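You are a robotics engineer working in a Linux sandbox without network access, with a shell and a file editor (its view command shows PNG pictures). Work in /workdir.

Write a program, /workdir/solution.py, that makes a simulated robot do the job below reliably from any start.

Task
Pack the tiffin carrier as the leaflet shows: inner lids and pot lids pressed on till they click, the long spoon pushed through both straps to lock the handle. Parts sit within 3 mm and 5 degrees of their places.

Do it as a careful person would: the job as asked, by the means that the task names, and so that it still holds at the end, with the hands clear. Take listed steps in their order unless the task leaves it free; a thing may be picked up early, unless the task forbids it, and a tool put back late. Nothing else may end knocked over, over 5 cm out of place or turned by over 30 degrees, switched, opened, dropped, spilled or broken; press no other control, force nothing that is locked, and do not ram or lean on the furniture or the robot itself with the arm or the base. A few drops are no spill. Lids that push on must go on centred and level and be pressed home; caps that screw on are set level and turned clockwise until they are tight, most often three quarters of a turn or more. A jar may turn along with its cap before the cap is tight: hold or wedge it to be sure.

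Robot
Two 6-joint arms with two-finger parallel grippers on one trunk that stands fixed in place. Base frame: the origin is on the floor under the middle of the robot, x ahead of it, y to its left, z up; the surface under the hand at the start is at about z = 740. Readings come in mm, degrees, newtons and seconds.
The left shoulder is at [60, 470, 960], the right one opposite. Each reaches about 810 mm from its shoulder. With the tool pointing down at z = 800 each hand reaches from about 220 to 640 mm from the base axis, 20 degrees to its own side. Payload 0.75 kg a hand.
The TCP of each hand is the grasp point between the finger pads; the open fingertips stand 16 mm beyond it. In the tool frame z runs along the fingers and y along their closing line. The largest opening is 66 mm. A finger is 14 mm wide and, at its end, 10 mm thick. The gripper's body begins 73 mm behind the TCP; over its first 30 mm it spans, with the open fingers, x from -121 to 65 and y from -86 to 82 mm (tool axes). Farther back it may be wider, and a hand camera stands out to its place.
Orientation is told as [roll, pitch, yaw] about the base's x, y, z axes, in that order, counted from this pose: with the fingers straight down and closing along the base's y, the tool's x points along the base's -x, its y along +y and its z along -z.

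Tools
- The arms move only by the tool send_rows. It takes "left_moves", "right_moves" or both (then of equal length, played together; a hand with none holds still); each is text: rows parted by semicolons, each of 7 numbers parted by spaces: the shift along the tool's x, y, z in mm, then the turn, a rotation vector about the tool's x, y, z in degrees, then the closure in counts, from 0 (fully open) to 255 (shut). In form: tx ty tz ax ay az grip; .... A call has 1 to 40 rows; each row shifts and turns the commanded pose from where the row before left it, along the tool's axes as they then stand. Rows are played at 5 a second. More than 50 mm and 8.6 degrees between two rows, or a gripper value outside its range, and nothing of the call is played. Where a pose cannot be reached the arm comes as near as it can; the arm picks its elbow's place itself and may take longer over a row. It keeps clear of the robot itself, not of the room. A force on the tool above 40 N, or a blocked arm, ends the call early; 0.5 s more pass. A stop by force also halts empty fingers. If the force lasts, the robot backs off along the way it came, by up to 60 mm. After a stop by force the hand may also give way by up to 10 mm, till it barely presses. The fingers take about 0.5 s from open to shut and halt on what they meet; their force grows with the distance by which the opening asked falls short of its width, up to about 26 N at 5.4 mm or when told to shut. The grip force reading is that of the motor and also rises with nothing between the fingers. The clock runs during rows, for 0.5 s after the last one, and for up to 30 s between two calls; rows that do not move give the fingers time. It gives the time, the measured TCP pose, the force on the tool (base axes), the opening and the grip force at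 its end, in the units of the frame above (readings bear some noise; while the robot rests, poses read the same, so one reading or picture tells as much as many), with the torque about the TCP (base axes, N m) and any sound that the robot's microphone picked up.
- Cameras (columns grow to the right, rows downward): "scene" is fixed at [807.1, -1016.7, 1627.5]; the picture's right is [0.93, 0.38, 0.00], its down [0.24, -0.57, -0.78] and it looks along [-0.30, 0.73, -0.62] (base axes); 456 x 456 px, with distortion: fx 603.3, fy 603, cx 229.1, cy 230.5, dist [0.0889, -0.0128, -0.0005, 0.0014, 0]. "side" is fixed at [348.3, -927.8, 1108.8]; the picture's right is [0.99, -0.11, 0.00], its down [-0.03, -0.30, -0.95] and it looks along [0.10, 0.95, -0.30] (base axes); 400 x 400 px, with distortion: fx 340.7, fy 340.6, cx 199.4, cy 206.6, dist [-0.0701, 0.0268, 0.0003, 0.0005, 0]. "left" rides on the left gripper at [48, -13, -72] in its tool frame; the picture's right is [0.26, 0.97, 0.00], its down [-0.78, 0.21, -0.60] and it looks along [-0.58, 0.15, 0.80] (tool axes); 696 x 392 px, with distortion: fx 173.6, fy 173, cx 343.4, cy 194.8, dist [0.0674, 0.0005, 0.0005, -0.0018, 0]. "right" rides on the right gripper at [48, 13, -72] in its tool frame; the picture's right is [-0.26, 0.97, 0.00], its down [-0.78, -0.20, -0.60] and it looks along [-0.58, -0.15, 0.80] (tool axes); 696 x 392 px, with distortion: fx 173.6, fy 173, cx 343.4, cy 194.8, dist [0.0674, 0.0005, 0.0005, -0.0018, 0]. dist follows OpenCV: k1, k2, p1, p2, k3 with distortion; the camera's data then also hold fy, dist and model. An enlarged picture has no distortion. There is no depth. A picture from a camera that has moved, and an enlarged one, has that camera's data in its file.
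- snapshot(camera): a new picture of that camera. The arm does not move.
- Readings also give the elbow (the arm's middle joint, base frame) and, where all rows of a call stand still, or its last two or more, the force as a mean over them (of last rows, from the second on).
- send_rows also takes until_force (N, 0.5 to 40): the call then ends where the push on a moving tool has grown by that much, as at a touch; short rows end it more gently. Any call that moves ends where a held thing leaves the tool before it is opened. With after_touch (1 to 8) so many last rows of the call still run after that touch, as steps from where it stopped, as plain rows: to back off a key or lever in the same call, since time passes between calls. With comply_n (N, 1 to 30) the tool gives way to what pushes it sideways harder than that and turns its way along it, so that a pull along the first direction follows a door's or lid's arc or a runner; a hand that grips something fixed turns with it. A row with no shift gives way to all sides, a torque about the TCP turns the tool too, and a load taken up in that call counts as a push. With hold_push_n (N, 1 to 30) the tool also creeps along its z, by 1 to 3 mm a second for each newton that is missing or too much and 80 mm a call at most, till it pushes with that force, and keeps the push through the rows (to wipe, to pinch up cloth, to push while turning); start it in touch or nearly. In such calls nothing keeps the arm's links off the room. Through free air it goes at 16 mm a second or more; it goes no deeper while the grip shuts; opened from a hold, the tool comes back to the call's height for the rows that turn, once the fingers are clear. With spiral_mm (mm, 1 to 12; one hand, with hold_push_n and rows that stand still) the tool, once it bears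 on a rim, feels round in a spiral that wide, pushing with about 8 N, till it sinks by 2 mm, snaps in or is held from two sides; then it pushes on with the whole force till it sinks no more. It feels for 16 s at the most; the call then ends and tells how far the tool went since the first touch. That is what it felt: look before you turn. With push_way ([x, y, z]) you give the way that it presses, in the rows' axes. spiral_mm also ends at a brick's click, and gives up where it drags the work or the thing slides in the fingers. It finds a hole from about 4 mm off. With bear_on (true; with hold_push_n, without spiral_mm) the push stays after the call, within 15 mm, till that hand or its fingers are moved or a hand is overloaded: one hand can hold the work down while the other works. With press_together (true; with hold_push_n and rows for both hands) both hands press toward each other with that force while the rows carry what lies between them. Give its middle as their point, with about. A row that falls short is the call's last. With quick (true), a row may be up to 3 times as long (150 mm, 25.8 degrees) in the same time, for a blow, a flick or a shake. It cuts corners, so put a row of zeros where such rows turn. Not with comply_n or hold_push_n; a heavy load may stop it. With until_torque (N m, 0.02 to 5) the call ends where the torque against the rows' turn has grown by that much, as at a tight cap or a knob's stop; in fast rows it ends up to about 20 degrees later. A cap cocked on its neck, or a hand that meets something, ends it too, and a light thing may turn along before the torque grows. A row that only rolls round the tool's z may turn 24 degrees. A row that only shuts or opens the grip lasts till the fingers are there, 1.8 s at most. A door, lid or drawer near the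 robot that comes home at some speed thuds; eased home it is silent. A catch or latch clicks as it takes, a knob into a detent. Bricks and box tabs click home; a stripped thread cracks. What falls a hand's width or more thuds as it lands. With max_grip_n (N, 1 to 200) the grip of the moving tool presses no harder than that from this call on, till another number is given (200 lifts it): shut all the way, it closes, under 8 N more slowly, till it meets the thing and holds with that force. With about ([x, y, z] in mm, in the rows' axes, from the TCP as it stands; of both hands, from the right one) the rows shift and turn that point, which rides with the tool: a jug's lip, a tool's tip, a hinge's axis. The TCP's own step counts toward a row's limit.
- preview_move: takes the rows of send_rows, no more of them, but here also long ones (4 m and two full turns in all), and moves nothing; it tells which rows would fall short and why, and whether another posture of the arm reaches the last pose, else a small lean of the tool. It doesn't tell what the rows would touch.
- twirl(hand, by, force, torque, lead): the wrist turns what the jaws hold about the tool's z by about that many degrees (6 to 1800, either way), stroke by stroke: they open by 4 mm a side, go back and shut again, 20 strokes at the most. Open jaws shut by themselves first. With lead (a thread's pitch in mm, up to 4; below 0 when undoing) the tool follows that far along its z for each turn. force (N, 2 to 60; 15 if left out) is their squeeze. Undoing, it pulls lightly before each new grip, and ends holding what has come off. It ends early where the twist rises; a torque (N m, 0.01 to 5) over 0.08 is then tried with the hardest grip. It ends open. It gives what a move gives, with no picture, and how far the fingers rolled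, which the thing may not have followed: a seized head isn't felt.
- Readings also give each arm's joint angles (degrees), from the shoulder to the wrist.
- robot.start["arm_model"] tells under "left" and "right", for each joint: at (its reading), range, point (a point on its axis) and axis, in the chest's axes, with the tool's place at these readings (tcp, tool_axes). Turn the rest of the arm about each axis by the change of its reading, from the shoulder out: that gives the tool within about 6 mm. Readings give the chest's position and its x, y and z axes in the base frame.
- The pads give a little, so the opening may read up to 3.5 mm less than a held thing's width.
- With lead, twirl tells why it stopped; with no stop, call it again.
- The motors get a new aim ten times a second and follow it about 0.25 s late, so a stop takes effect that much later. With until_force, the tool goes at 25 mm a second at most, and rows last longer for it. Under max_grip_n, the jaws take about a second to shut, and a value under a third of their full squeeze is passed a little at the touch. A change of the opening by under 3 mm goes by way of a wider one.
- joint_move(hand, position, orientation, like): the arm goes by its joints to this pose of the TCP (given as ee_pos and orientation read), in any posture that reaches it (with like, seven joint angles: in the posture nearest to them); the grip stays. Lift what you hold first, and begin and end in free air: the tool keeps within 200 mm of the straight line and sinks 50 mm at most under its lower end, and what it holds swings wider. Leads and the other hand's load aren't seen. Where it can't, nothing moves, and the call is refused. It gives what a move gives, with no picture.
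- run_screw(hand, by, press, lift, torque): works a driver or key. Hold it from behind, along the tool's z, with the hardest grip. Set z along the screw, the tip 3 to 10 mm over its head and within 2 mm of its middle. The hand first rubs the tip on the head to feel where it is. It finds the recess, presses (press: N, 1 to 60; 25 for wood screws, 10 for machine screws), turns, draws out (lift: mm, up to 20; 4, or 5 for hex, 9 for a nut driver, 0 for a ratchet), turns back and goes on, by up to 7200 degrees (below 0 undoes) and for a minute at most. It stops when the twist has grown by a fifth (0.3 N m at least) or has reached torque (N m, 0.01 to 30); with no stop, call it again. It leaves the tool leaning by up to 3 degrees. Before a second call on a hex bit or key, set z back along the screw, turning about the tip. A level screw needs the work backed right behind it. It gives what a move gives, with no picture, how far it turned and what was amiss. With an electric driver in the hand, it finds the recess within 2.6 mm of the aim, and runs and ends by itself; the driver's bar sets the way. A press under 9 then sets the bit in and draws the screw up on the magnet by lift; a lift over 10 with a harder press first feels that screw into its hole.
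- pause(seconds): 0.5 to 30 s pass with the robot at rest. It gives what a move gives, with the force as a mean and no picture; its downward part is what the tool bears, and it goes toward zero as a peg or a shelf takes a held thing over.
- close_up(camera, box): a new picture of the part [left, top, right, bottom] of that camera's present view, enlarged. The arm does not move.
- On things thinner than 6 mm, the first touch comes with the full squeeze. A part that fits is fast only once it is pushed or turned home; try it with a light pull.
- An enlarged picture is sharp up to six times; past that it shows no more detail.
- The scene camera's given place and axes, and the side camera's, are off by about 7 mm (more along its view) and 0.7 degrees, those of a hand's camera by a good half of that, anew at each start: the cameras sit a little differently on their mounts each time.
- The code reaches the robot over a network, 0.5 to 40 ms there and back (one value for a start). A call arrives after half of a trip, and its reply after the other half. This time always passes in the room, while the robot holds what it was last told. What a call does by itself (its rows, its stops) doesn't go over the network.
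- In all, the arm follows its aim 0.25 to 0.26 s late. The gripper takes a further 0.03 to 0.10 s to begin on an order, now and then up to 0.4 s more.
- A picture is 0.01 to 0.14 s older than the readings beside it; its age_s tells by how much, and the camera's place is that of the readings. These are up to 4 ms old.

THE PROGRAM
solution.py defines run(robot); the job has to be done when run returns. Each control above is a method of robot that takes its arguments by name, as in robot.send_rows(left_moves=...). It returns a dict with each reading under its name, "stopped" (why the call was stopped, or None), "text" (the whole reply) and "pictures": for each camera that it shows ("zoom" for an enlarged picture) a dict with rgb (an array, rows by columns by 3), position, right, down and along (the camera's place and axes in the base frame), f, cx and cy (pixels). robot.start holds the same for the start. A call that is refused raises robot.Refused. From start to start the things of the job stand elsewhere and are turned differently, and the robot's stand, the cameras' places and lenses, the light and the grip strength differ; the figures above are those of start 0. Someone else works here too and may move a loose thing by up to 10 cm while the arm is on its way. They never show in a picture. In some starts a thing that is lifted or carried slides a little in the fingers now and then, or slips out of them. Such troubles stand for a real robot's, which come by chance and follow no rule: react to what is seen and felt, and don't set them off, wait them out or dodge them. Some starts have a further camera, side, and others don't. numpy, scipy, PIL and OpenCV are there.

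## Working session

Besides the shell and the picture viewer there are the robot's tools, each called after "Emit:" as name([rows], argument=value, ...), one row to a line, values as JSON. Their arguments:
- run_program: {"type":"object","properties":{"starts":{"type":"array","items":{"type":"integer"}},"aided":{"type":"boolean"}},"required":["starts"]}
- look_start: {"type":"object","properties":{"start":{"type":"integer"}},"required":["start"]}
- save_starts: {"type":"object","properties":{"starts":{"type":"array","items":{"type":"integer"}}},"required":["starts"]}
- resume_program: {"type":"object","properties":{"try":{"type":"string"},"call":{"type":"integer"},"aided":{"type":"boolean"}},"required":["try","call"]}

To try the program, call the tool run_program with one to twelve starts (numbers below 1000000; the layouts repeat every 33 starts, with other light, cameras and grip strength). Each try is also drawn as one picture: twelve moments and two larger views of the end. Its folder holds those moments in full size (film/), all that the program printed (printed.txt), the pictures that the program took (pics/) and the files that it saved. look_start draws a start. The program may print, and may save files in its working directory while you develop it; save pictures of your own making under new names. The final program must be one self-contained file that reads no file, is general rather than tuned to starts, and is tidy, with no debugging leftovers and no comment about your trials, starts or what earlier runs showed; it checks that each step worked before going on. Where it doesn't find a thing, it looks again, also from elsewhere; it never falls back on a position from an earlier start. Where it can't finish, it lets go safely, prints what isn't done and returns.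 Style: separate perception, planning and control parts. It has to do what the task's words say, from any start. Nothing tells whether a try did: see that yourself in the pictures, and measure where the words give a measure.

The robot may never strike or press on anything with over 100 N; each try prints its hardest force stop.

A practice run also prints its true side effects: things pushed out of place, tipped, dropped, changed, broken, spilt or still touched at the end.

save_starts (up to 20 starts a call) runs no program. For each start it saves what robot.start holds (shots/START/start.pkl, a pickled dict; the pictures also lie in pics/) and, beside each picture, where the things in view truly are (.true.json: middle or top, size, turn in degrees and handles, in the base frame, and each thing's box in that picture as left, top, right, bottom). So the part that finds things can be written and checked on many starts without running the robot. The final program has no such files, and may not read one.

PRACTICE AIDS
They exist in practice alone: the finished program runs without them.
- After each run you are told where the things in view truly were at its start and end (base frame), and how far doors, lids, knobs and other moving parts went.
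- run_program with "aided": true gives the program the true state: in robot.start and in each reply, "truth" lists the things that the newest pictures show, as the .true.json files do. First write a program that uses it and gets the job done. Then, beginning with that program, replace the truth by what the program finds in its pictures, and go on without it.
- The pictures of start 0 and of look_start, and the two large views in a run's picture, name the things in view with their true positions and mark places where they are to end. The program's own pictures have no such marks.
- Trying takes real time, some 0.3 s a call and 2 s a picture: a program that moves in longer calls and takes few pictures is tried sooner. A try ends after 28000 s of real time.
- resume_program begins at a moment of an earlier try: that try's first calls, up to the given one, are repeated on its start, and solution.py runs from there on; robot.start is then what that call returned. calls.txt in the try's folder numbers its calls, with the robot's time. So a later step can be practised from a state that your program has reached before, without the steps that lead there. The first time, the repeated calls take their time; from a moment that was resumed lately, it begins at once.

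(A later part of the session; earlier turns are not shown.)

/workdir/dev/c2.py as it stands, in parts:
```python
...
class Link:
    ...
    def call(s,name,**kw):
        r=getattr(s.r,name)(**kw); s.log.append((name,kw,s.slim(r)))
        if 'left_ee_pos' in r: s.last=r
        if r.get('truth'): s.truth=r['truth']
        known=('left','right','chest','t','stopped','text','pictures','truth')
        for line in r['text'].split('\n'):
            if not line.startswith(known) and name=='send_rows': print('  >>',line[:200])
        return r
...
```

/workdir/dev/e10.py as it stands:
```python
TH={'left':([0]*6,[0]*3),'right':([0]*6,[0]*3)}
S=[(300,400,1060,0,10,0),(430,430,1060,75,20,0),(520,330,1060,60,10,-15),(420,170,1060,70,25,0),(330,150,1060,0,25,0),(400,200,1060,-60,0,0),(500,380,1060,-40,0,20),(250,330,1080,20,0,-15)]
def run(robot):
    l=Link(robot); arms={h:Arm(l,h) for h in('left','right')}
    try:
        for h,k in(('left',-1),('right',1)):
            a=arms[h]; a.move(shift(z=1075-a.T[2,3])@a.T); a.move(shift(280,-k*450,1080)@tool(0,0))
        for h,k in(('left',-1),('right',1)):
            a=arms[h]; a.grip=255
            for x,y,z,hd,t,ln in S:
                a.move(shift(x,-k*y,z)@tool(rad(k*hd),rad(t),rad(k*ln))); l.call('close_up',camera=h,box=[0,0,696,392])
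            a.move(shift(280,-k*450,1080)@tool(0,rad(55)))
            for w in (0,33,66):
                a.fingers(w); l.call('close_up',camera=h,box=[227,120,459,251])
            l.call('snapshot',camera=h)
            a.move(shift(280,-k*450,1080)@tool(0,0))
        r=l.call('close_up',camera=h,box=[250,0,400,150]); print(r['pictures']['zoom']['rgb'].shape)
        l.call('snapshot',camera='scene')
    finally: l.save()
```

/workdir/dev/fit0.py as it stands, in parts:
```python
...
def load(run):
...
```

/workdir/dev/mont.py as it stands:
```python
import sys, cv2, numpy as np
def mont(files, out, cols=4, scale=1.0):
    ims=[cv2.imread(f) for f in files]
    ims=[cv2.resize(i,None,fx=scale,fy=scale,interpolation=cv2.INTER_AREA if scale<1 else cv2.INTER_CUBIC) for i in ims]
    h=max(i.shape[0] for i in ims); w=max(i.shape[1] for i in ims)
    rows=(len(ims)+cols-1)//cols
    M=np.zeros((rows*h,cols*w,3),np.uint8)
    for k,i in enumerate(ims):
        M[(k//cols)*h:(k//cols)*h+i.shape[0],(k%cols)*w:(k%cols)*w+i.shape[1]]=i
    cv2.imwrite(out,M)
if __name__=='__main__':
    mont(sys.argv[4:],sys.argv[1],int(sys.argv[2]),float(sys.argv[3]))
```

Emit:
run_program(starts=[0,1,5,10,12,16,19,22,23,26,27,31], aided=true)

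```text
start 0: the program ran to its end; ended at 73 s after 56 calls; force stops 0; side effects: none; picture: runs/017_start0/film.png
truly, at the start (base frame, mm): carrier frame middle [415.0, 20.0, 875.0], turned -90.0 degrees; rice tier middle [550.0, -140.0, 777.0], turned -90.0 degrees; dal tier middle [585.0, 168.0, 777.0], turned 100.0 degrees; rasam tier middle [633.0, 373.0, 777.0], turned 9.0 degrees; empty tier middle [400.0, -140.0, 777.0], turned -90.0 degrees; spice powder pot middle [515.0, -255.0, 762.0], turned -90.0 degrees; cashew pot middle [528.0, -404.0, 762.0], turned 162.0 degrees; carrier lid middle [570.0, 20.0, 764.0], turned -90.0 degrees; carrier handle middle [335.0, -280.0, 777.0], turned -90.0 degrees; long spoon middle [312.0, 28.0, 768.0], turned -90.0 degrees; inner lid middle [400.0, 180.0, 758.0], turned -90.0 degrees; inner lid middle [430.0, 393.0, 758.0], turned -3.0 degrees; pot lid middle [377.0, -415.0, 758.0], turned -106.0 degrees; pot lid middle [425.0, -255.0, 760.0], turned -90.0 degrees; spoon rest middle [312.0, 45.0, 760.0], turned -90.0 degrees; blue board middle [460.0, 20.0, 745.0], turned -90.0 degrees
truly, at the end (base frame, mm): carrier frame middle [415.0, 20.0, 875.0], turned -90.0 degrees; rice tier middle [550.0, -140.0, 777.0], turned -90.0 degrees; dal tier middle [585.0, 168.0, 777.0], turned 100.0 degrees; rasam tier middle [633.0, 373.0, 777.0], turned 9.0 degrees; empty tier middle [400.0, -140.0, 777.0], turned -90.0 degrees; spice powder pot middle [515.0, -255.0, 762.0], turned -90.0 degrees; cashew pot middle [528.0, -404.0, 762.0], turned 162.0 degrees; carrier lid middle [570.0, 20.0, 764.0], turned -90.0 degrees; carrier handle middle [335.0, -280.0, 777.0], turned -90.0 degrees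; long spoon middle [312.0, 28.0, 768.0], turned -90.0 degrees; inner lid middle [400.0, 180.0, 758.0], turned -90.0 degrees; inner lid middle [430.0, 393.0, 758.0], turned -3.0 degrees; pot lid middle [377.0, -415.0, 758.0], turned -106.0 degrees; pot lid middle [425.0, -255.0, 760.0], turned -90.0 degrees; orange t-shirt middle [388.0, 612.0, 778.0]; blue plastic basin middle [495.0, 607.0, 765.0], turned -90.0 degrees
(390, 696, 3)

start 1: the program ran to its end; ended at 75 s after 56 calls; force stops 0; side effects: none; picture: runs/017_start1/film.png
truly, at the start (base frame, mm): carrier frame middle [465.0, 120.0, 875.0], turned -90.0 degrees; rice tier middle [600.0, -40.0, 777.0], turned -90.0 degrees; dal tier middle [707.0, 269.0, 774.0], turned 146.0 degrees; rasam tier middle [616.0, 428.0, 777.0], turned 4.0 degrees; empty tier middle [450.0, -40.0, 777.0], turned -90.0 degrees; spice powder pot middle [660.0, -156.0, 762.0], turned -57.0 degrees; cashew pot middle [580.0, -249.0, 762.0], turned -155.0 degrees; carrier lid middle [598.0, 110.0, 764.0], turned -91.0 degrees; carrier handle middle [385.0, -180.0, 777.0], turned -90.0 degrees; long spoon middle [362.0, 128.0, 768.0], turned -90.0 degrees; inner lid middle [450.0, 280.0, 758.0], turned -90.0 degrees; inner lid middle [384.0, 482.0, 758.0], turned 104.0 degrees; pot lid middle [496.0, -295.0, 760.0], turned -144.0 degrees; pot lid middle [475.0, -155.0, 760.0], turned -90.0 degrees; spoon rest middle [362.0, 145.0, 760.0], turned -90.0 degrees; blue board middle [510.0, 120.0, 745.0], turned -90.0 degrees
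truly, at the end (base frame, mm): carrier frame middle [465.0, 120.0, 875.0], turned -90.0 degrees; rice tier middle [600.0, -40.0, 777.0], turned -90.0 degrees; dal tier middle [707.0, 269.0, 774.0], turned 146.0 degrees; rasam tier middle [616.0, 428.0, 777.0], turned 4.0 degrees; empty tier middle [450.0, -40.0, 777.0], turned -90.0 degrees; spice powder pot middle [660.0, -156.0, 762.0], turned -57.0 degrees; cashew pot middle [580.0, -249.0, 762.0], turned -155.0 degrees; carrier lid middle [598.0, 110.0, 764.0], turned -91.0 degrees; carrier handle middle [385.0, -180.0, 777.0], turned -90.0 degrees; long spoon middle [362.0, 128.0, 768.0], turned -90.0 degrees; inner lid middle [450.0, 280.0, 758.0], turned -90.0 degrees; inner lid middle [384.0, 482.0, 758.0], turned 104.0 degrees; pot lid middle [496.0, -295.0, 760.0], turned -144.0 degrees; pot lid middle [475.0, -155.0, 760.0], turned -90.0 degrees; orange t-shirt middle [439.0, 712.0, 778.0]
(390, 696, 3)

start 5: the program ran to its end; ended at 74 s after 56 calls; force stops 0; side effects: none; picture: runs/017_start5/film.png
truly, at the start (base frame, mm): carrier frame middle [465.0, 70.0, 875.0], turned -90.0 degrees; rice tier middle [600.0, -90.0, 777.0], turned -90.0 degrees; dal tier middle [716.0, 264.0, 773.0], turned 59.0 degrees; rasam tier middle [587.0, 442.0, 777.0], turned -80.0 degrees; empty tier middle [450.0, -90.0, 777.0], turned -90.0 degrees; spice powder pot middle [534.0, -276.0, 762.0], turned -139.0 degrees; cashew pot middle [533.0, -369.0, 759.0], turned 38.0 degrees; carrier lid middle [620.0, 70.0, 764.0], turned -90.0 degrees; carrier handle middle [385.0, -230.0, 777.0], turned -90.0 degrees; long spoon middle [362.0, 78.0, 768.0], turned -90.0 degrees; inner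 lid middle [450.0, 230.0, 758.0], turned -90.0 degrees; inner lid middle [359.0, 410.0, 758.0], turned 69.0 degrees; pot lid middle [629.0, -346.0, 760.0], turned -163.0 degrees; pot lid middle [475.0, -205.0, 760.0], turned -90.0 degrees; spoon rest middle [362.0, 95.0, 760.0], turned -90.0 degrees; blue board middle [510.0, 70.0, 745.0], turned -90.0 degrees
truly, at the end (base frame, mm): carrier frame middle [465.0, 70.0, 875.0], turned -90.0 degrees; rice tier middle [600.0, -90.0, 777.0], turned -90.0 degrees; dal tier middle [716.0, 264.0, 773.0], turned 59.0 degrees; rasam tier middle [587.0, 442.0, 777.0], turned -80.0 degrees; empty tier middle [450.0, -90.0, 777.0], turned -90.0 degrees; spice powder pot middle [534.0, -276.0, 762.0], turned -139.0 degrees; cashew pot middle [533.0, -369.0, 759.0], turned 38.0 degrees; carrier lid middle [620.0, 70.0, 764.0], turned -90.0 degrees; carrier handle middle [385.0, -230.0, 777.0], turned -90.0 degrees; long spoon middle [362.0, 78.0, 768.0], turned -90.0 degrees; inner lid middle [450.0, 230.0, 758.0], turned -90.0 degrees; inner lid middle [359.0, 410.0, 758.0], turned 69.0 degrees; pot lid middle [629.0, -346.0, 760.0], turned -163.0 degrees; pot lid middle [475.0, -205.0, 760.0], turned -90.0 degrees; orange t-shirt middle [439.0, 662.0, 778.0]
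(390, 696, 3)

start 10: the program ran to its end; ended at 72 s after 56 calls; force stops 0; side effects: none; picture: runs/017_start10/film.png
truly, at the start (base frame, mm): carrier frame middle [465.0, -30.0, 875.0], turned -90.0 degrees; rice tier middle [616.0, -194.0, 777.0], turned -77.0 degrees; dal tier middle [590.0, 129.0, 777.0], turned 163.0 degrees; rasam tier middle [663.0, 293.0, 777.0], turned -5.0 degrees; empty tier middle [450.0, -190.0, 777.0], turned -90.0 degrees; spice powder pot middle [589.0, -307.0, 762.0], turned 173.0 degrees; cashew pot middle [560.0, -474.0, 758.0], turned -128.0 degrees; carrier lid middle [626.0, -37.0, 764.0], turned -169.0 degrees; carrier handle middle [338.0, -323.0, 777.0], turned 106.0 degrees; long spoon middle [362.0, -22.0, 768.0], turned -90.0 degrees; inner lid middle [450.0, 130.0, 758.0], turned -90.0 degrees; inner lid middle [449.0, 319.0, 758.0], turned 55.0 degrees; pot lid middle [478.0, -399.0, 760.0], turned -160.0 degrees; pot lid middle [475.0, -305.0, 760.0], turned -90.0 degrees; spoon rest middle [362.0, -5.0, 760.0], turned -90.0 degrees; blue board middle [510.0, -30.0, 745.0], turned -90.0 degrees
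truly, at the end (base frame, mm): carrier frame middle [465.0, -30.0, 875.0], turned -90.0 degrees; rice tier middle [616.0, -194.0, 777.0], turned -77.0 degrees; dal tier middle [590.0, 129.0, 777.0], turned 163.0 degrees; rasam tier middle [663.0, 293.0, 777.0], turned -5.0 degrees; empty tier middle [450.0, -190.0, 777.0], turned -90.0 degrees; spice powder pot middle [589.0, -307.0, 762.0], turned 173.0 degrees; cashew pot middle [560.0, -474.0, 758.0], turned -128.0 degrees; carrier lid middle [626.0, -37.0, 764.0], turned -169.0 degrees; carrier handle middle [338.0, -323.0, 777.0], turned 106.0 degrees; long spoon middle [362.0, -22.0, 768.0], turned -90.0 degrees; inner lid middle [450.0, 130.0, 758.0], turned -90.0 degrees; inner lid middle [449.0, 319.0, 758.0], turned 55.0 degrees; pot lid middle [478.0, -399.0, 760.0], turned -160.0 degrees; pot lid middle [475.0, -305.0, 760.0], turned -90.0 degrees; orange t-shirt middle [439.0, 562.0, 778.0]; blue plastic basin middle [545.0, 557.0, 765.0], turned -90.0 degrees
  >> stops so far: 1
  stopped: stopped in row 10 (left hand): the arm was blocked (upper arm on something outside); the commanded pose is now the measured one
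  >> stops so far: 1
  >> stops so far: 1
  >> stops so far: 1
  >> stops so far: 1
  >> stops so far: 1
  >> stops so far: 1
  >> stops so far: 1
  >> stops so far: 1
  >> stops so far: 1
  >> stops so far: 1
  >> stops so far: 1
  >> stops so far: 1
  >> stops so far: 1
  >> stops so far: 1
  >> stops so far: 1
  >> stops so far: 1
  >> stops so far: 1
(390, 696, 3)

start 12: the program ran to its end; ended at 72 s after 56 calls; force stops 0; side effects: none; picture: runs/017_start12/film.png
truly, at the start (base frame, mm): carrier frame middle [465.0, -30.0, 875.0], turned -90.0 degrees; rice tier middle [600.0, -190.0, 777.0], turned -90.0 degrees; dal tier middle [648.0, 112.0, 777.0], turned -93.0 degrees; rasam tier middle [562.0, 282.0, 777.0], turned 104.0 degrees; empty tier middle [450.0, -190.0, 777.0], turned -90.0 degrees; spice powder pot middle [322.0, -221.0, 759.0], turned -54.0 degrees; cashew pot middle [543.0, -401.0, 762.0], turned 97.0 degrees; carrier lid middle [620.0, -30.0, 764.0], turned -90.0 degrees; carrier handle middle [385.0, -330.0, 777.0], turned -90.0 degrees; long spoon middle [362.0, -22.0, 768.0], turned -90.0 degrees; inner lid middle [450.0, 130.0, 758.0], turned -90.0 degrees; inner lid middle [364.0, 306.0, 758.0], turned -32.0 degrees; pot lid middle [475.0, -385.0, 760.0], turned -90.0 degrees; pot lid middle [475.0, -305.0, 760.0], turned -90.0 degrees; spoon rest middle [362.0, -5.0, 760.0], turned -90.0 degrees; blue board middle [510.0, -30.0, 745.0], turned -90.0 degrees
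truly, at the end (base frame, mm): carrier frame middle [465.0, -30.0, 875.0], turned -90.0 degrees; rice tier middle [600.0, -190.0, 777.0], turned -90.0 degrees; dal tier middle [648.0, 112.0, 777.0], turned -93.0 degrees; rasam tier middle [562.0, 282.0, 777.0], turned 104.0 degrees; empty tier middle [450.0, -190.0, 777.0], turned -90.0 degrees; spice powder pot middle [322.0, -221.0, 759.0], turned -54.0 degrees; cashew pot middle [543.0, -401.0, 762.0], turned 97.0 degrees; carrier lid middle [620.0, -30.0, 764.0], turned -90.0 degrees; carrier handle middle [385.0, -330.0, 777.0], turned -90.0 degrees; long spoon middle [362.0, -22.0, 768.0], turned -90.0 degrees; inner lid middle [450.0, 130.0, 758.0], turned -90.0 degrees; inner lid middle [364.0, 306.0, 758.0], turned -32.0 degrees; pot lid middle [475.0, -385.0, 760.0], turned -90.0 degrees; pot lid middle [475.0, -305.0, 760.0], turned -90.0 degrees; orange t-shirt middle [439.0, 562.0, 778.0]; blue plastic basin middle [545.0, 557.0, 765.0], turned -90.0 degrees
  >> stops so far: 1
  stopped: stopped in row 10 (left hand): the arm was blocked; the commanded pose is now the measured one
  >> stops so far: 1
  >> stops so far: 1
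  >> stops so far: 1
  >> stops so far: 1
  >> stops so far: 1
  >> stops so far: 1
  >> stops so far: 1
  >> stops so far: 1
  >> stops so far: 1
  >> stops so far: 1
  >> stops so far: 1
  >> stops so far: 1
  >> stops so far: 1
  >> stops so far: 1
  >> stops so far: 1
  >> stops so far: 1
  >> stops so far: 1
(390, 696, 3)

start 16: the program ran to its end; ended at 73 s after 56 calls; force stops 0; side effects: none; picture: runs/017_start16/film.png
truly, at the start (base frame, mm): carrier frame middle [415.0, 20.0, 875.0], turned -90.0 degrees; rice tier middle [550.0, -140.0, 777.0], turned -90.0 degrees; dal tier middle [653.0, 155.0, 775.0], turned 175.0 degrees; rasam tier middle [633.0, 362.0, 777.0], turned -25.0 degrees; empty tier middle [400.0, -140.0, 777.0], turned -90.0 degrees; spice powder pot middle [510.0, -245.0, 762.0], turned -162.0 degrees; cashew pot middle [386.0, -420.0, 759.0], turned -151.0 degrees; carrier lid middle [570.0, 20.0, 764.0], turned -90.0 degrees; carrier handle middle [335.0, -280.0, 777.0], turned -90.0 degrees; long spoon middle [312.0, 28.0, 768.0], turned -90.0 degrees; inner lid middle [400.0, 180.0, 758.0], turned -90.0 degrees; inner lid middle [445.0, 341.0, 758.0], turned -86.0 degrees; pot lid middle [425.0, -335.0, 760.0], turned -90.0 degrees; pot lid middle [425.0, -255.0, 760.0], turned -90.0 degrees; spoon rest middle [312.0, 45.0, 760.0], turned -90.0 degrees; blue board middle [460.0, 20.0, 745.0], turned -90.0 degrees
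truly, at the end (base frame, mm): carrier frame middle [415.0, 20.0, 875.0], turned -90.0 degrees; rice tier middle [550.0, -140.0, 777.0], turned -90.0 degrees; dal tier middle [653.0, 155.0, 775.0], turned 175.0 degrees; rasam tier middle [633.0, 362.0, 777.0], turned -25.0 degrees; empty tier middle [400.0, -140.0, 777.0], turned -90.0 degrees; spice powder pot middle [510.0, -245.0, 762.0], turned -162.0 degrees; cashew pot middle [386.0, -420.0, 759.0], turned -151.0 degrees; carrier lid middle [570.0, 20.0, 764.0], turned -90.0 degrees; carrier handle middle [335.0, -280.0, 777.0], turned -90.0 degrees; long spoon middle [312.0, 28.0, 768.0], turned -90.0 degrees; inner lid middle [400.0, 180.0, 758.0], turned -90.0 degrees; inner lid middle [445.0, 341.0, 758.0], turned -86.0 degrees; pot lid middle [425.0, -335.0, 760.0], turned -90.0 degrees; pot lid middle [425.0, -255.0, 760.0], turned -90.0 degrees; orange t-shirt middle [389.0, 612.0, 778.0]; blue plastic basin middle [495.0, 607.0, 765.0], turned -90.0 degrees
(390, 696, 3)

start 19: the program ran to its end; ended at 73 s after 56 calls; force stops 0; side effects: none; picture: runs/017_start19/film.png
truly, at the start (base frame, mm): carrier frame middle [465.0, 70.0, 875.0], turned -90.0 degrees; rice tier middle [600.0, -90.0, 777.0], turned -90.0 degrees; dal tier middle [647.0, 227.0, 777.0], turned -145.0 degrees; rasam tier middle [616.0, 413.0, 777.0], turned -102.0 degrees; empty tier middle [450.0, -90.0, 777.0], turned -90.0 degrees; spice powder pot middle [579.0, -214.0, 762.0], turned 6.0 degrees; cashew pot middle [650.0, -368.0, 760.0], turned -168.0 degrees; carrier lid middle [620.0, 70.0, 764.0], turned -90.0 degrees; carrier handle middle [342.0, -133.0, 777.0], turned -104.0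 degrees; long spoon middle [362.0, 78.0, 768.0], turned -90.0 degrees; inner lid middle [351.0, 256.0, 758.0], turned -171.0 degrees; inner lid middle [405.0, 424.0, 758.0], turned -143.0 degrees; pot lid middle [512.0, -339.0, 760.0], turned 20.0 degrees; pot lid middle [475.0, -205.0, 760.0], turned -90.0 degrees; spoon rest middle [362.0, 95.0, 760.0], turned -90.0 degrees; blue board middle [510.0, 70.0, 745.0], turned -90.0 degrees
truly, at the end (base frame, mm): carrier frame middle [465.0, 70.0, 875.0], turned -90.0 degrees; rice tier middle [600.0, -90.0, 777.0], turned -90.0 degrees; dal tier middle [647.0, 227.0, 777.0], turned -145.0 degrees; rasam tier middle [616.0, 413.0, 777.0], turned -102.0 degrees; empty tier middle [450.0, -90.0, 777.0], turned -90.0 degrees; spice powder pot middle [579.0, -214.0, 762.0], turned 6.0 degrees; cashew pot middle [650.0, -368.0, 760.0], turned -168.0 degrees; carrier lid middle [620.0, 70.0, 764.0], turned -90.0 degrees; carrier handle middle [342.0, -133.0, 777.0], turned -104.0 degrees; long spoon middle [362.0, 78.0, 768.0], turned -90.0 degrees; inner lid middle [351.0, 256.0, 758.0], turned -171.0 degrees; inner lid middle [405.0, 424.0, 758.0], turned -143.0 degrees; pot lid middle [512.0, -339.0, 760.0], turned 20.0 degrees; pot lid middle [475.0, -205.0, 760.0], turned -90.0 degrees; orange t-shirt middle [439.0, 662.0, 778.0]
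(390, 696, 3)

start 22: the program ran to its end; ended at 73 s after 56 calls; force stops 0; side effects: none; picture: runs/017_start22/film.png
truly, at the start (base frame, mm): carrier frame middle [422.0, 78.0, 875.0], turned 82.0 degrees; rice tier middle [550.0, -90.0, 777.0], turned -90.0 degrees; dal tier middle [614.0, 201.0, 777.0], turned 1.0 degrees; rasam tier middle [630.0, 351.0, 777.0], turned 97.0 degrees; empty tier middle [400.0, -90.0, 777.0], turned -90.0 degrees; spice powder pot middle [494.0, -224.0, 762.0], turned 13.0 degrees; cashew pot middle [395.0, -315.0, 762.0], turned 163.0 degrees; carrier lid middle [570.0, 70.0, 764.0], turned -90.0 degrees; carrier handle middle [335.0, -230.0, 777.0], turned -90.0 degrees; long spoon middle [312.0, 78.0, 768.0], turned -90.0 degrees; inner lid middle [474.0, 335.0, 758.0], turned 83.0 degrees; inner lid middle [318.0, 433.0, 758.0], turned -27.0 degrees; pot lid middle [468.0, -378.0, 755.0], turned -85.0 degrees; pot lid middle [425.0, -205.0, 760.0], turned -90.0 degrees; spoon rest middle [312.0, 95.0, 760.0], turned -90.0 degrees; blue board middle [460.0, 70.0, 745.0], turned -90.0 degrees
truly, at the end (base frame, mm): carrier frame middle [422.0, 78.0, 875.0], turned 82.0 degrees; rice tier middle [550.0, -90.0, 777.0], turned -90.0 degrees; dal tier middle [614.0, 201.0, 777.0], turned 1.0 degrees; rasam tier middle [630.0, 351.0, 777.0], turned 97.0 degrees; empty tier middle [400.0, -90.0, 777.0], turned -90.0 degrees; spice powder pot middle [494.0, -224.0, 762.0], turned 13.0 degrees; cashew pot middle [395.0, -315.0, 762.0], turned 163.0 degrees; carrier lid middle [570.0, 70.0, 764.0], turned -90.0 degrees; carrier handle middle [335.0, -230.0, 777.0], turned -90.0 degrees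; long spoon middle [312.0, 78.0, 768.0], turned -90.0 degrees; inner lid middle [474.0, 335.0, 758.0], turned 83.0 degrees; inner lid middle [318.0, 433.0, 758.0], turned -27.0 degrees; pot lid middle [468.0, -378.0, 755.0], turned -85.0 degrees; pot lid middle [425.0, -205.0, 760.0], turned -90.0 degrees; orange t-shirt middle [389.0, 662.0, 778.0]; blue plastic basin middle [495.0, 657.0, 765.0], turned -90.0 degrees
(390, 696, 3)

start 23: the program ran to its end; ended at 74 s after 56 calls; force stops 0; side effects: none; picture: runs/017_start23/film.png
truly, at the start (base frame, mm): carrier frame middle [426.0, -2.0, 875.0], turned 178.0 degrees; rice tier middle [550.0, -140.0, 777.0], turned -90.0 degrees; dal tier middle [621.0, 207.0, 777.0], turned 178.0 degrees; rasam tier middle [552.0, 377.0, 777.0], turned 61.0 degrees; empty tier middle [400.0, -140.0, 777.0], turned -90.0 degrees; spice powder pot middle [494.0, -253.0, 762.0], turned 85.0 degrees; cashew pot middle [574.0, -388.0, 762.0], turned -24.0 degrees; carrier lid middle [569.0, 44.0, 764.0], turned 82.0 degrees; carrier handle middle [335.0, -280.0, 777.0], turned -90.0 degrees; long spoon middle [312.0, 28.0, 768.0], turned -90.0 degrees; inner lid middle [400.0, 180.0, 758.0], turned -90.0 degrees; inner lid middle [353.0, 361.0, 758.0], turned 176.0 degrees; pot lid middle [474.0, -357.0, 760.0], turned 121.0 degrees; pot lid middle [425.0, -255.0, 760.0], turned -90.0 degrees; spoon rest middle [312.0, 45.0, 760.0], turned -90.0 degrees; blue board middle [460.0, 20.0, 745.0], turned -90.0 degrees
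truly, at the end (base frame, mm): carrier frame middle [426.0, -2.0, 875.0], turned 178.0 degrees; rice tier middle [550.0, -140.0, 777.0], turned -90.0 degrees; dal tier middle [621.0, 207.0, 777.0], turned 178.0 degrees; rasam tier middle [552.0, 377.0, 777.0], turned 61.0 degrees; empty tier middle [400.0, -140.0, 777.0], turned -90.0 degrees; spice powder pot middle [494.0, -253.0, 762.0], turned 85.0 degrees; cashew pot middle [574.0, -388.0, 762.0], turned -24.0 degrees; carrier lid middle [569.0, 44.0, 764.0], turned 82.0 degrees; carrier handle middle [335.0, -280.0, 777.0], turned -90.0 degrees; long spoon middle [312.0, 28.0, 768.0], turned -90.0 degrees; inner lid middle [400.0, 180.0, 758.0], turned -90.0 degrees; inner lid middle [353.0, 361.0, 758.0], turned 176.0 degrees; pot lid middle [474.0, -357.0, 760.0], turned 121.0 degrees; pot lid middle [425.0, -255.0, 760.0], turned -90.0 degrees; orange t-shirt middle [389.0, 612.0, 778.0]; blue plastic basin middle [495.0, 607.0, 765.0], turned -90.0 degrees
(390, 696, 3)

start 26: the program ran to its end; ended at 74 s after 56 calls; force stops 0; side effects: none; picture: runs/017_start26/film.png
truly, at the start (base frame, mm): carrier frame middle [415.0, 20.0, 875.0], turned -90.0 degrees; rice tier middle [579.0, -220.0, 777.0], turned 0.0 degrees; dal tier middle [595.0, 180.0, 777.0], turned -85.0 degrees; rasam tier middle [641.0, 363.0, 776.0], turned -170.0 degrees; empty tier middle [400.0, -140.0, 777.0], turned -90.0 degrees; spice powder pot middle [356.0, -389.0, 762.0], turned 3.0 degrees; cashew pot middle [499.0, -393.0, 762.0], turned -168.0 degrees; carrier lid middle [570.0, 20.0, 764.0], turned -90.0 degrees; carrier handle middle [335.0, -280.0, 777.0], turned -90.0 degrees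; long spoon middle [312.0, 28.0, 768.0], turned -90.0 degrees; inner lid middle [319.0, 208.0, 758.0], turned 89.0 degrees; inner lid middle [422.0, 354.0, 758.0], turned -90.0 degrees; pot lid middle [603.0, -340.0, 760.0], turned 44.0 degrees; pot lid middle [451.0, -271.0, 760.0], turned -69.0 degrees; spoon rest middle [312.0, 45.0, 760.0], turned -90.0 degrees; blue board middle [460.0, 20.0, 745.0], turned -90.0 degrees
truly, at the end (base frame, mm): carrier frame middle [415.0, 20.0, 875.0], turned -90.0 degrees; rice tier middle [579.0, -220.0, 777.0], turned 0.0 degrees; dal tier middle [595.0, 180.0, 777.0], turned -85.0 degrees; rasam tier middle [641.0, 363.0, 776.0], turned -170.0 degrees; empty tier middle [400.0, -140.0, 777.0], turned -90.0 degrees; spice powder pot middle [356.0, -389.0, 762.0], turned 3.0 degrees; cashew pot middle [499.0, -393.0, 762.0], turned -168.0 degrees; carrier lid middle [570.0, 20.0, 764.0], turned -90.0 degrees; carrier handle middle [335.0, -280.0, 777.0], turned -90.0 degrees; long spoon middle [312.0, 28.0, 768.0], turned -90.0 degrees; inner lid middle [319.0, 208.0, 758.0], turned 89.0 degrees; inner lid middle [422.0, 354.0, 758.0], turned -90.0 degrees; pot lid middle [603.0, -340.0, 760.0], turned 44.0 degrees; pot lid middle [451.0, -271.0, 760.0], turned -69.0 degrees; orange t-shirt middle [389.0, 612.0, 778.0]; blue plastic basin middle [495.0, 607.0, 765.0], turned -90.0 degrees
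(390, 696, 3)

start 27: the program ran to its end; ended at 74 s after 56 calls; force stops 0; side effects: none; picture: runs/017_start27/film.png
truly, at the start (base frame, mm): carrier frame middle [415.0, 70.0, 875.0], turned -90.0 degrees; rice tier middle [578.0, -68.0, 777.0], turned 1.0 degrees; dal tier middle [599.0, 225.0, 777.0], turned -25.0 degrees; rasam tier middle [581.0, 404.0, 777.0], turned 82.0 degrees; empty tier middle [415.0, -77.0, 777.0], turned 179.0 degrees; spice powder pot middle [515.0, -205.0, 762.0], turned -90.0 degrees; cashew pot middle [512.0, -302.0, 762.0], turned -132.0 degrees; carrier lid middle [570.0, 70.0, 764.0], turned -90.0 degrees; carrier handle middle [257.0, -201.0, 767.0], turned 88.0 degrees; long spoon middle [312.0, 78.0, 768.0], turned -90.0 degrees; inner lid middle [400.0, 230.0, 758.0], turned -90.0 degrees; inner lid middle [419.0, 411.0, 758.0], turned 14.0 degrees; pot lid middle [416.0, -291.0, 760.0], turned -30.0 degrees; pot lid middle [425.0, -205.0, 760.0], turned -90.0 degrees; spoon rest middle [312.0, 95.0, 760.0], turned -90.0 degrees; blue board middle [460.0, 70.0, 745.0], turned -90.0 degrees
truly, at the end (base frame, mm): carrier frame middle [415.0, 70.0, 875.0], turned -90.0 degrees; rice tier middle [578.0, -68.0, 777.0], turned 1.0 degrees; dal tier middle [599.0, 225.0, 777.0], turned -25.0 degrees; rasam tier middle [581.0, 404.0, 777.0], turned 82.0 degrees; empty tier middle [415.0, -77.0, 777.0], turned 179.0 degrees; spice powder pot middle [515.0, -205.0, 762.0], turned -90.0 degrees; cashew pot middle [512.0, -302.0, 762.0], turned -132.0 degrees; carrier lid middle [570.0, 70.0, 764.0], turned -90.0 degrees; carrier handle middle [257.0, -201.0, 767.0], turned 88.0 degrees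; long spoon middle [312.0, 78.0, 768.0], turned -90.0 degrees; inner lid middle [400.0, 230.0, 758.0], turned -90.0 degrees; inner lid middle [419.0, 411.0, 758.0], turned 14.0 degrees; pot lid middle [416.0, -291.0, 760.0], turned -30.0 degrees; pot lid middle [425.0, -205.0, 760.0], turned -90.0 degrees; orange t-shirt middle [389.0, 662.0, 778.0]; blue plastic basin middle [495.0, 657.0, 765.0], turned -90.0 degrees
(390, 696, 3)

start 31: the program ran to its end; ended at 74 s after 56 calls; force stops 0; side effects: none; picture: runs/017_start31/film.png
truly, at the start (base frame, mm): carrier frame middle [415.0, -30.0, 875.0], turned -90.0 degrees; rice tier middle [550.0, -190.0, 777.0], turned -90.0 degrees; dal tier middle [670.0, 129.0, 773.0], turned -89.0 degrees; rasam tier middle [592.0, 330.0, 777.0], turned -153.0 degrees; empty tier middle [400.0, -190.0, 777.0], turned -90.0 degrees; spice powder pot middle [515.0, -305.0, 762.0], turned -90.0 degrees; cashew pot middle [510.0, -414.0, 762.0], turned 129.0 degrees; carrier lid middle [570.0, -30.0, 764.0], turned -90.0 degrees; carrier handle middle [335.0, -330.0, 777.0], turned -90.0 degrees; long spoon middle [312.0, -22.0, 768.0], turned -90.0 degrees; inner lid middle [431.0, 121.0, 758.0], turned 116.0 degrees; inner lid middle [385.0, 308.0, 758.0], turned -135.0 degrees; pot lid middle [601.0, -414.0, 760.0], turned -43.0 degrees; pot lid middle [425.0, -305.0, 760.0], turned -90.0 degrees; spoon rest middle [312.0, -5.0, 760.0], turned -90.0 degrees; blue board middle [460.0, -30.0, 745.0], turned -90.0 degrees
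truly, at the end (base frame, mm): carrier frame middle [415.0, -30.0, 875.0], turned -90.0 degrees; rice tier middle [550.0, -190.0, 777.0], turned -90.0 degrees; dal tier middle [670.0, 129.0, 773.0], turned -89.0 degrees; rasam tier middle [592.0, 330.0, 777.0], turned -153.0 degrees; empty tier middle [400.0, -190.0, 777.0], turned -90.0 degrees; spice powder pot middle [515.0, -305.0, 762.0], turned -90.0 degrees; cashew pot middle [510.0, -414.0, 762.0], turned 129.0 degrees; carrier lid middle [570.0, -30.0, 764.0], turned -90.0 degrees; carrier handle middle [335.0, -330.0, 777.0], turned -90.0 degrees; long spoon middle [312.0, -22.0, 768.0], turned -90.0 degrees; inner lid middle [431.0, 121.0, 758.0], turned 116.0 degrees; inner lid middle [385.0, 308.0, 758.0], turned -135.0 degrees; pot lid middle [601.0, -414.0, 760.0], turned -43.0 degrees; pot lid middle [425.0, -305.0, 760.0], turned -90.0 degrees; orange t-shirt middle [389.0, 562.0, 778.0]; blue plastic basin middle [495.0, 557.0, 765.0], turned -90.0 degrees
  >> stops so far: 1
  stopped: stopped in row 10 (left hand): the arm was blocked; the commanded pose is now the measured one
  >> stops so far: 1
  >> stops so far: 1
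  >> stops so far: 1
  >> stops so far: 1
  >> stops so far: 1
  >> stops so far: 1
  >> stops so far: 1
  >> stops so far: 1
  >> stops so far: 1
  >> stops so far: 1
  >> stops so far: 1
  >> stops so far: 1
  >> stops so far: 1
  >> stops so far: 1
  >> stops so far: 1
  >> stops so far: 1
  >> stops so far: 1
(390, 696, 3)
```

```bash
cd /workdir && sed -i "s/known=('left','right','chest'/known=('stops','left','right','chest'/" dev/c2.py && python - <<'E'
import pickle
for s in (10,12,31,0):
    log=pickle.load(open(f'runs/017_start{s}/log.pkl','rb'))
    for i,(n,kw,r) in enumerate(log):
        if n=='send_rows' and 'left_moves' in kw and (r['stopped'] or (s==0 and i<24)): print(s,i,r['t'],r['left_ee_pos'],r['left_joint angles'],r['left_elbow'],r['left_force'],r['stopped'])
E
ls runs/017_start10/film
```

```text
10 21 34.8 [269.0, 412.2, 1078.8] [38.3, -49.9, 0.0, 133.1, -26.9, 68.2, 34.4] [-90.6, 592.1, 1198.0] [0.1, 1.0, -3.1] stopped in row 10 (left hand): the arm was blocked (upper arm on something outside); the commanded pose is now the measured one
12 21 34.1 [274.2, 421.8, 1075.2] [34.1, -52.1, 0.0, 135.7, -26.6, 63.5, 34.1] [-105.7, 581.2, 1189.5] [0.1, 1.2, -2.4] stopped in row 10 (left hand): the arm was blocked; the commanded pose is now the measured one
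31 21 36.2 [270.0, 417.8, 1077.7] [36.1, -51.5, 0.0, 134.5, -26.6, 66.0, 34.4] [-99.2, 585.6, 1191.8] [0.2, 0.6, -2.0] stopped in row 10 (left hand): the arm was blocked; the commanded pose is now the measured one
0 1 1.8 [332.5, 117.4, 1074.1] [52.3, 18.9, 0.0, 61.7, 0.0, 100.5, 52.0] [156.2, 349.3, 1225.5] [-4.3, 4.6, -2.3] None
0 2 5.4 [276.9, 450.9, 1077.9] [4.3, -26.9, 0.0, 112.5, 0.7, 94.0, 4.1] [-22.3, 473.0, 1255.1] [1.6, 0.2, 1.1] None
0 5 10.9 [300.9, 398.5, 1056.9] [18.8, -26.1, 0.0, 116.3, -2.9, 81.2, 19.2] [-10.9, 498.5, 1255.0] [0.0, -0.5, 2.2] None
0 7 14.9 [430.9, 429.3, 1055.7] [-4.0, -0.3, 0.0, 93.5, 19.7, 84.2, -80.7] [116.1, 473.8, 1260.6] [-3.1, -1.1, -2.1] None
0 9 17.0 [519.7, 328.5, 1061.2] [18.9, 12.0, 0.0, 76.0, -4.5, 74.4, -41.6] [173.0, 431.1, 1240.6] [-3.6, 1.2, -1.8] None
0 11 19.6 [419.6, 170.6, 1060.3] [33.9, 7.3, 0.0, 84.2, 15.1, 68.5, -39.3] [139.9, 419.0, 1251.1] [2.6, -2.1, 0.6] None
0 13 23.1 [330.0, 148.7, 1062.9] [60.2, 2.1, 0.0, 90.6, -22.7, 75.1, 63.7] [94.1, 410.4, 1257.1] [-1.2, 3.6, -2.2] None
0 15 26.4 [401.0, 200.0, 1060.1] [38.2, 15.2, 0.0, 69.8, 0.4, 95.0, 98.4] [166.4, 386.9, 1235.8] [-3.2, 2.9, -2.6] None
0 17 29.0 [499.9, 380.5, 1057.0] [5.1, 7.6, 0.0, 83.3, 15.1, 75.4, 43.0] [156.7, 463.0, 1248.7] [-3.2, 0.4, -2.4] None
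0 19 32.5 [250.1, 331.6, 1084.2] [47.8, -20.8, 0.0, 107.8, -14.0, 98.3, 26.6] [26.5, 511.2, 1260.9] [2.0, -1.5, 0.9] None
0 21 35.7 [277.7, 450.6, 1078.8] [19.0, -62.8, 0.0, 144.5, -21.2, 46.8, 26.4] [-168.4, 549.1, 1152.0] [0.6, -0.5, 2.2] None
0 22 36.4 [277.7, 450.6, 1078.6] [19.0, -62.8, 0.0, 144.5, -21.2, 46.8, 26.4] [-168.4, 549.1, 1152.0] [1.3, -1.6, 1.7] None
00_0s.png
01_5s.png
02_17s.png
03_23s.png
04_29s.png
05_35s.png
06_45s.png
07_53s.png
08_59s.png
09_66s.png
10_72s.png
11_72s.png
```

View /workdir/runs/017_start10/film.png

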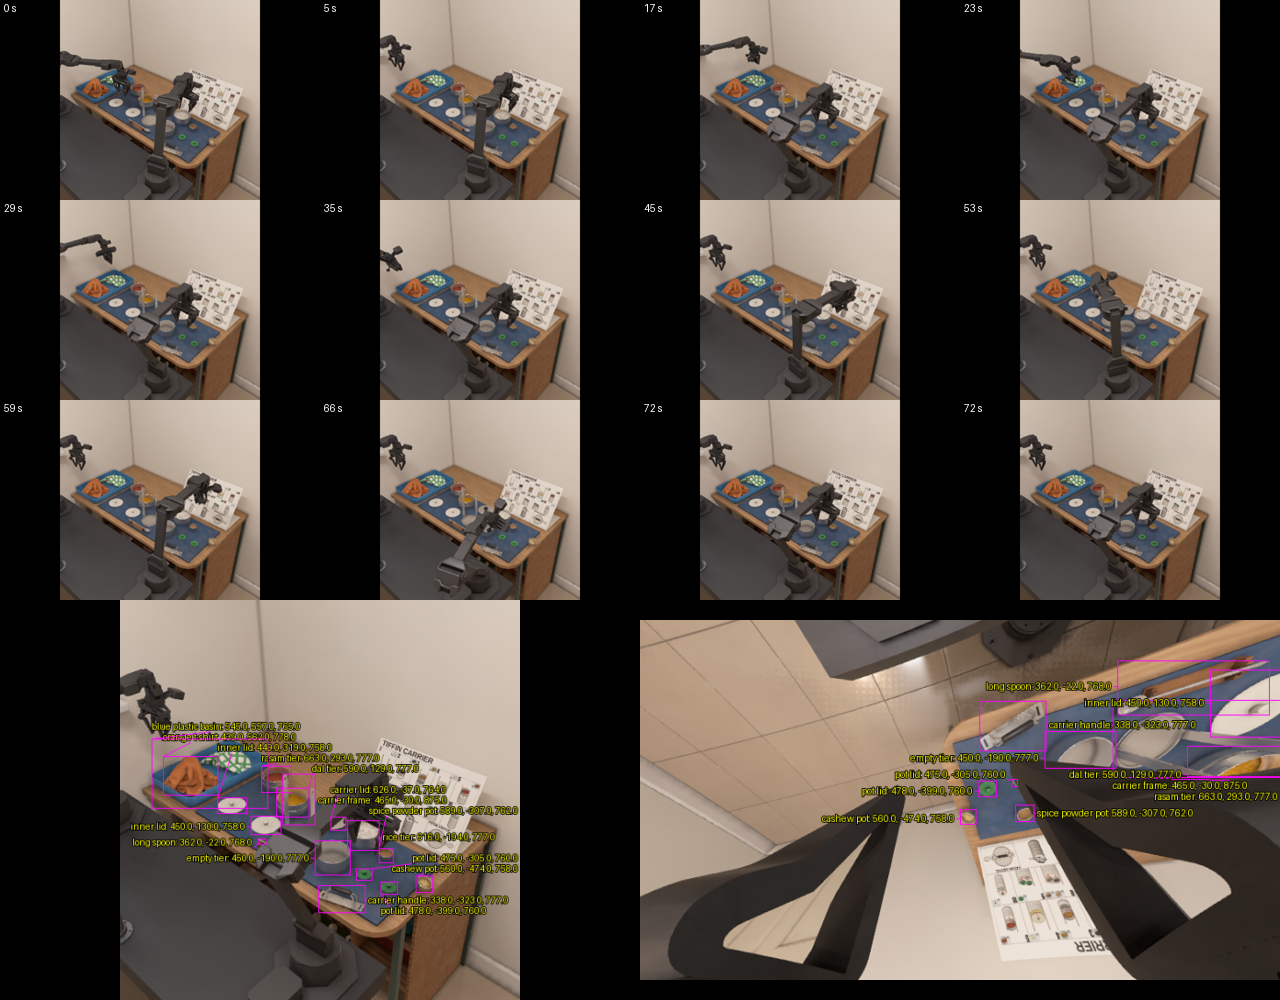

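```bash
cd /workdir; cd runs/017_start10/pics && ls *zoom.png | tr '\n' ' ' && python /workdir/dev/mont.py /tmp/m.png 3 0.8 $(ls *zoom.png | head -8) $(ls *zoom.png | sed -n 12,21p); cat 004_zoom.json 2>/dev/null | head -c 400
```

```text
008_zoom.png 010_zoom.png 013_zoom.png 015_zoom.png 018_zoom.png 020_zoom.png 023_zoom.png 025_zoom.png 029_zoom.png 031_zoom.png 033_zoom.png 038_zoom.png 041_zoom.png 043_zoom.png 045_zoom.png 048_zoom.png 050_zoom.png 053_zoom.png 055_zoom.png 059_zoom.png 061_zoom.png 063_zoom.png 067_zoom.png 
```

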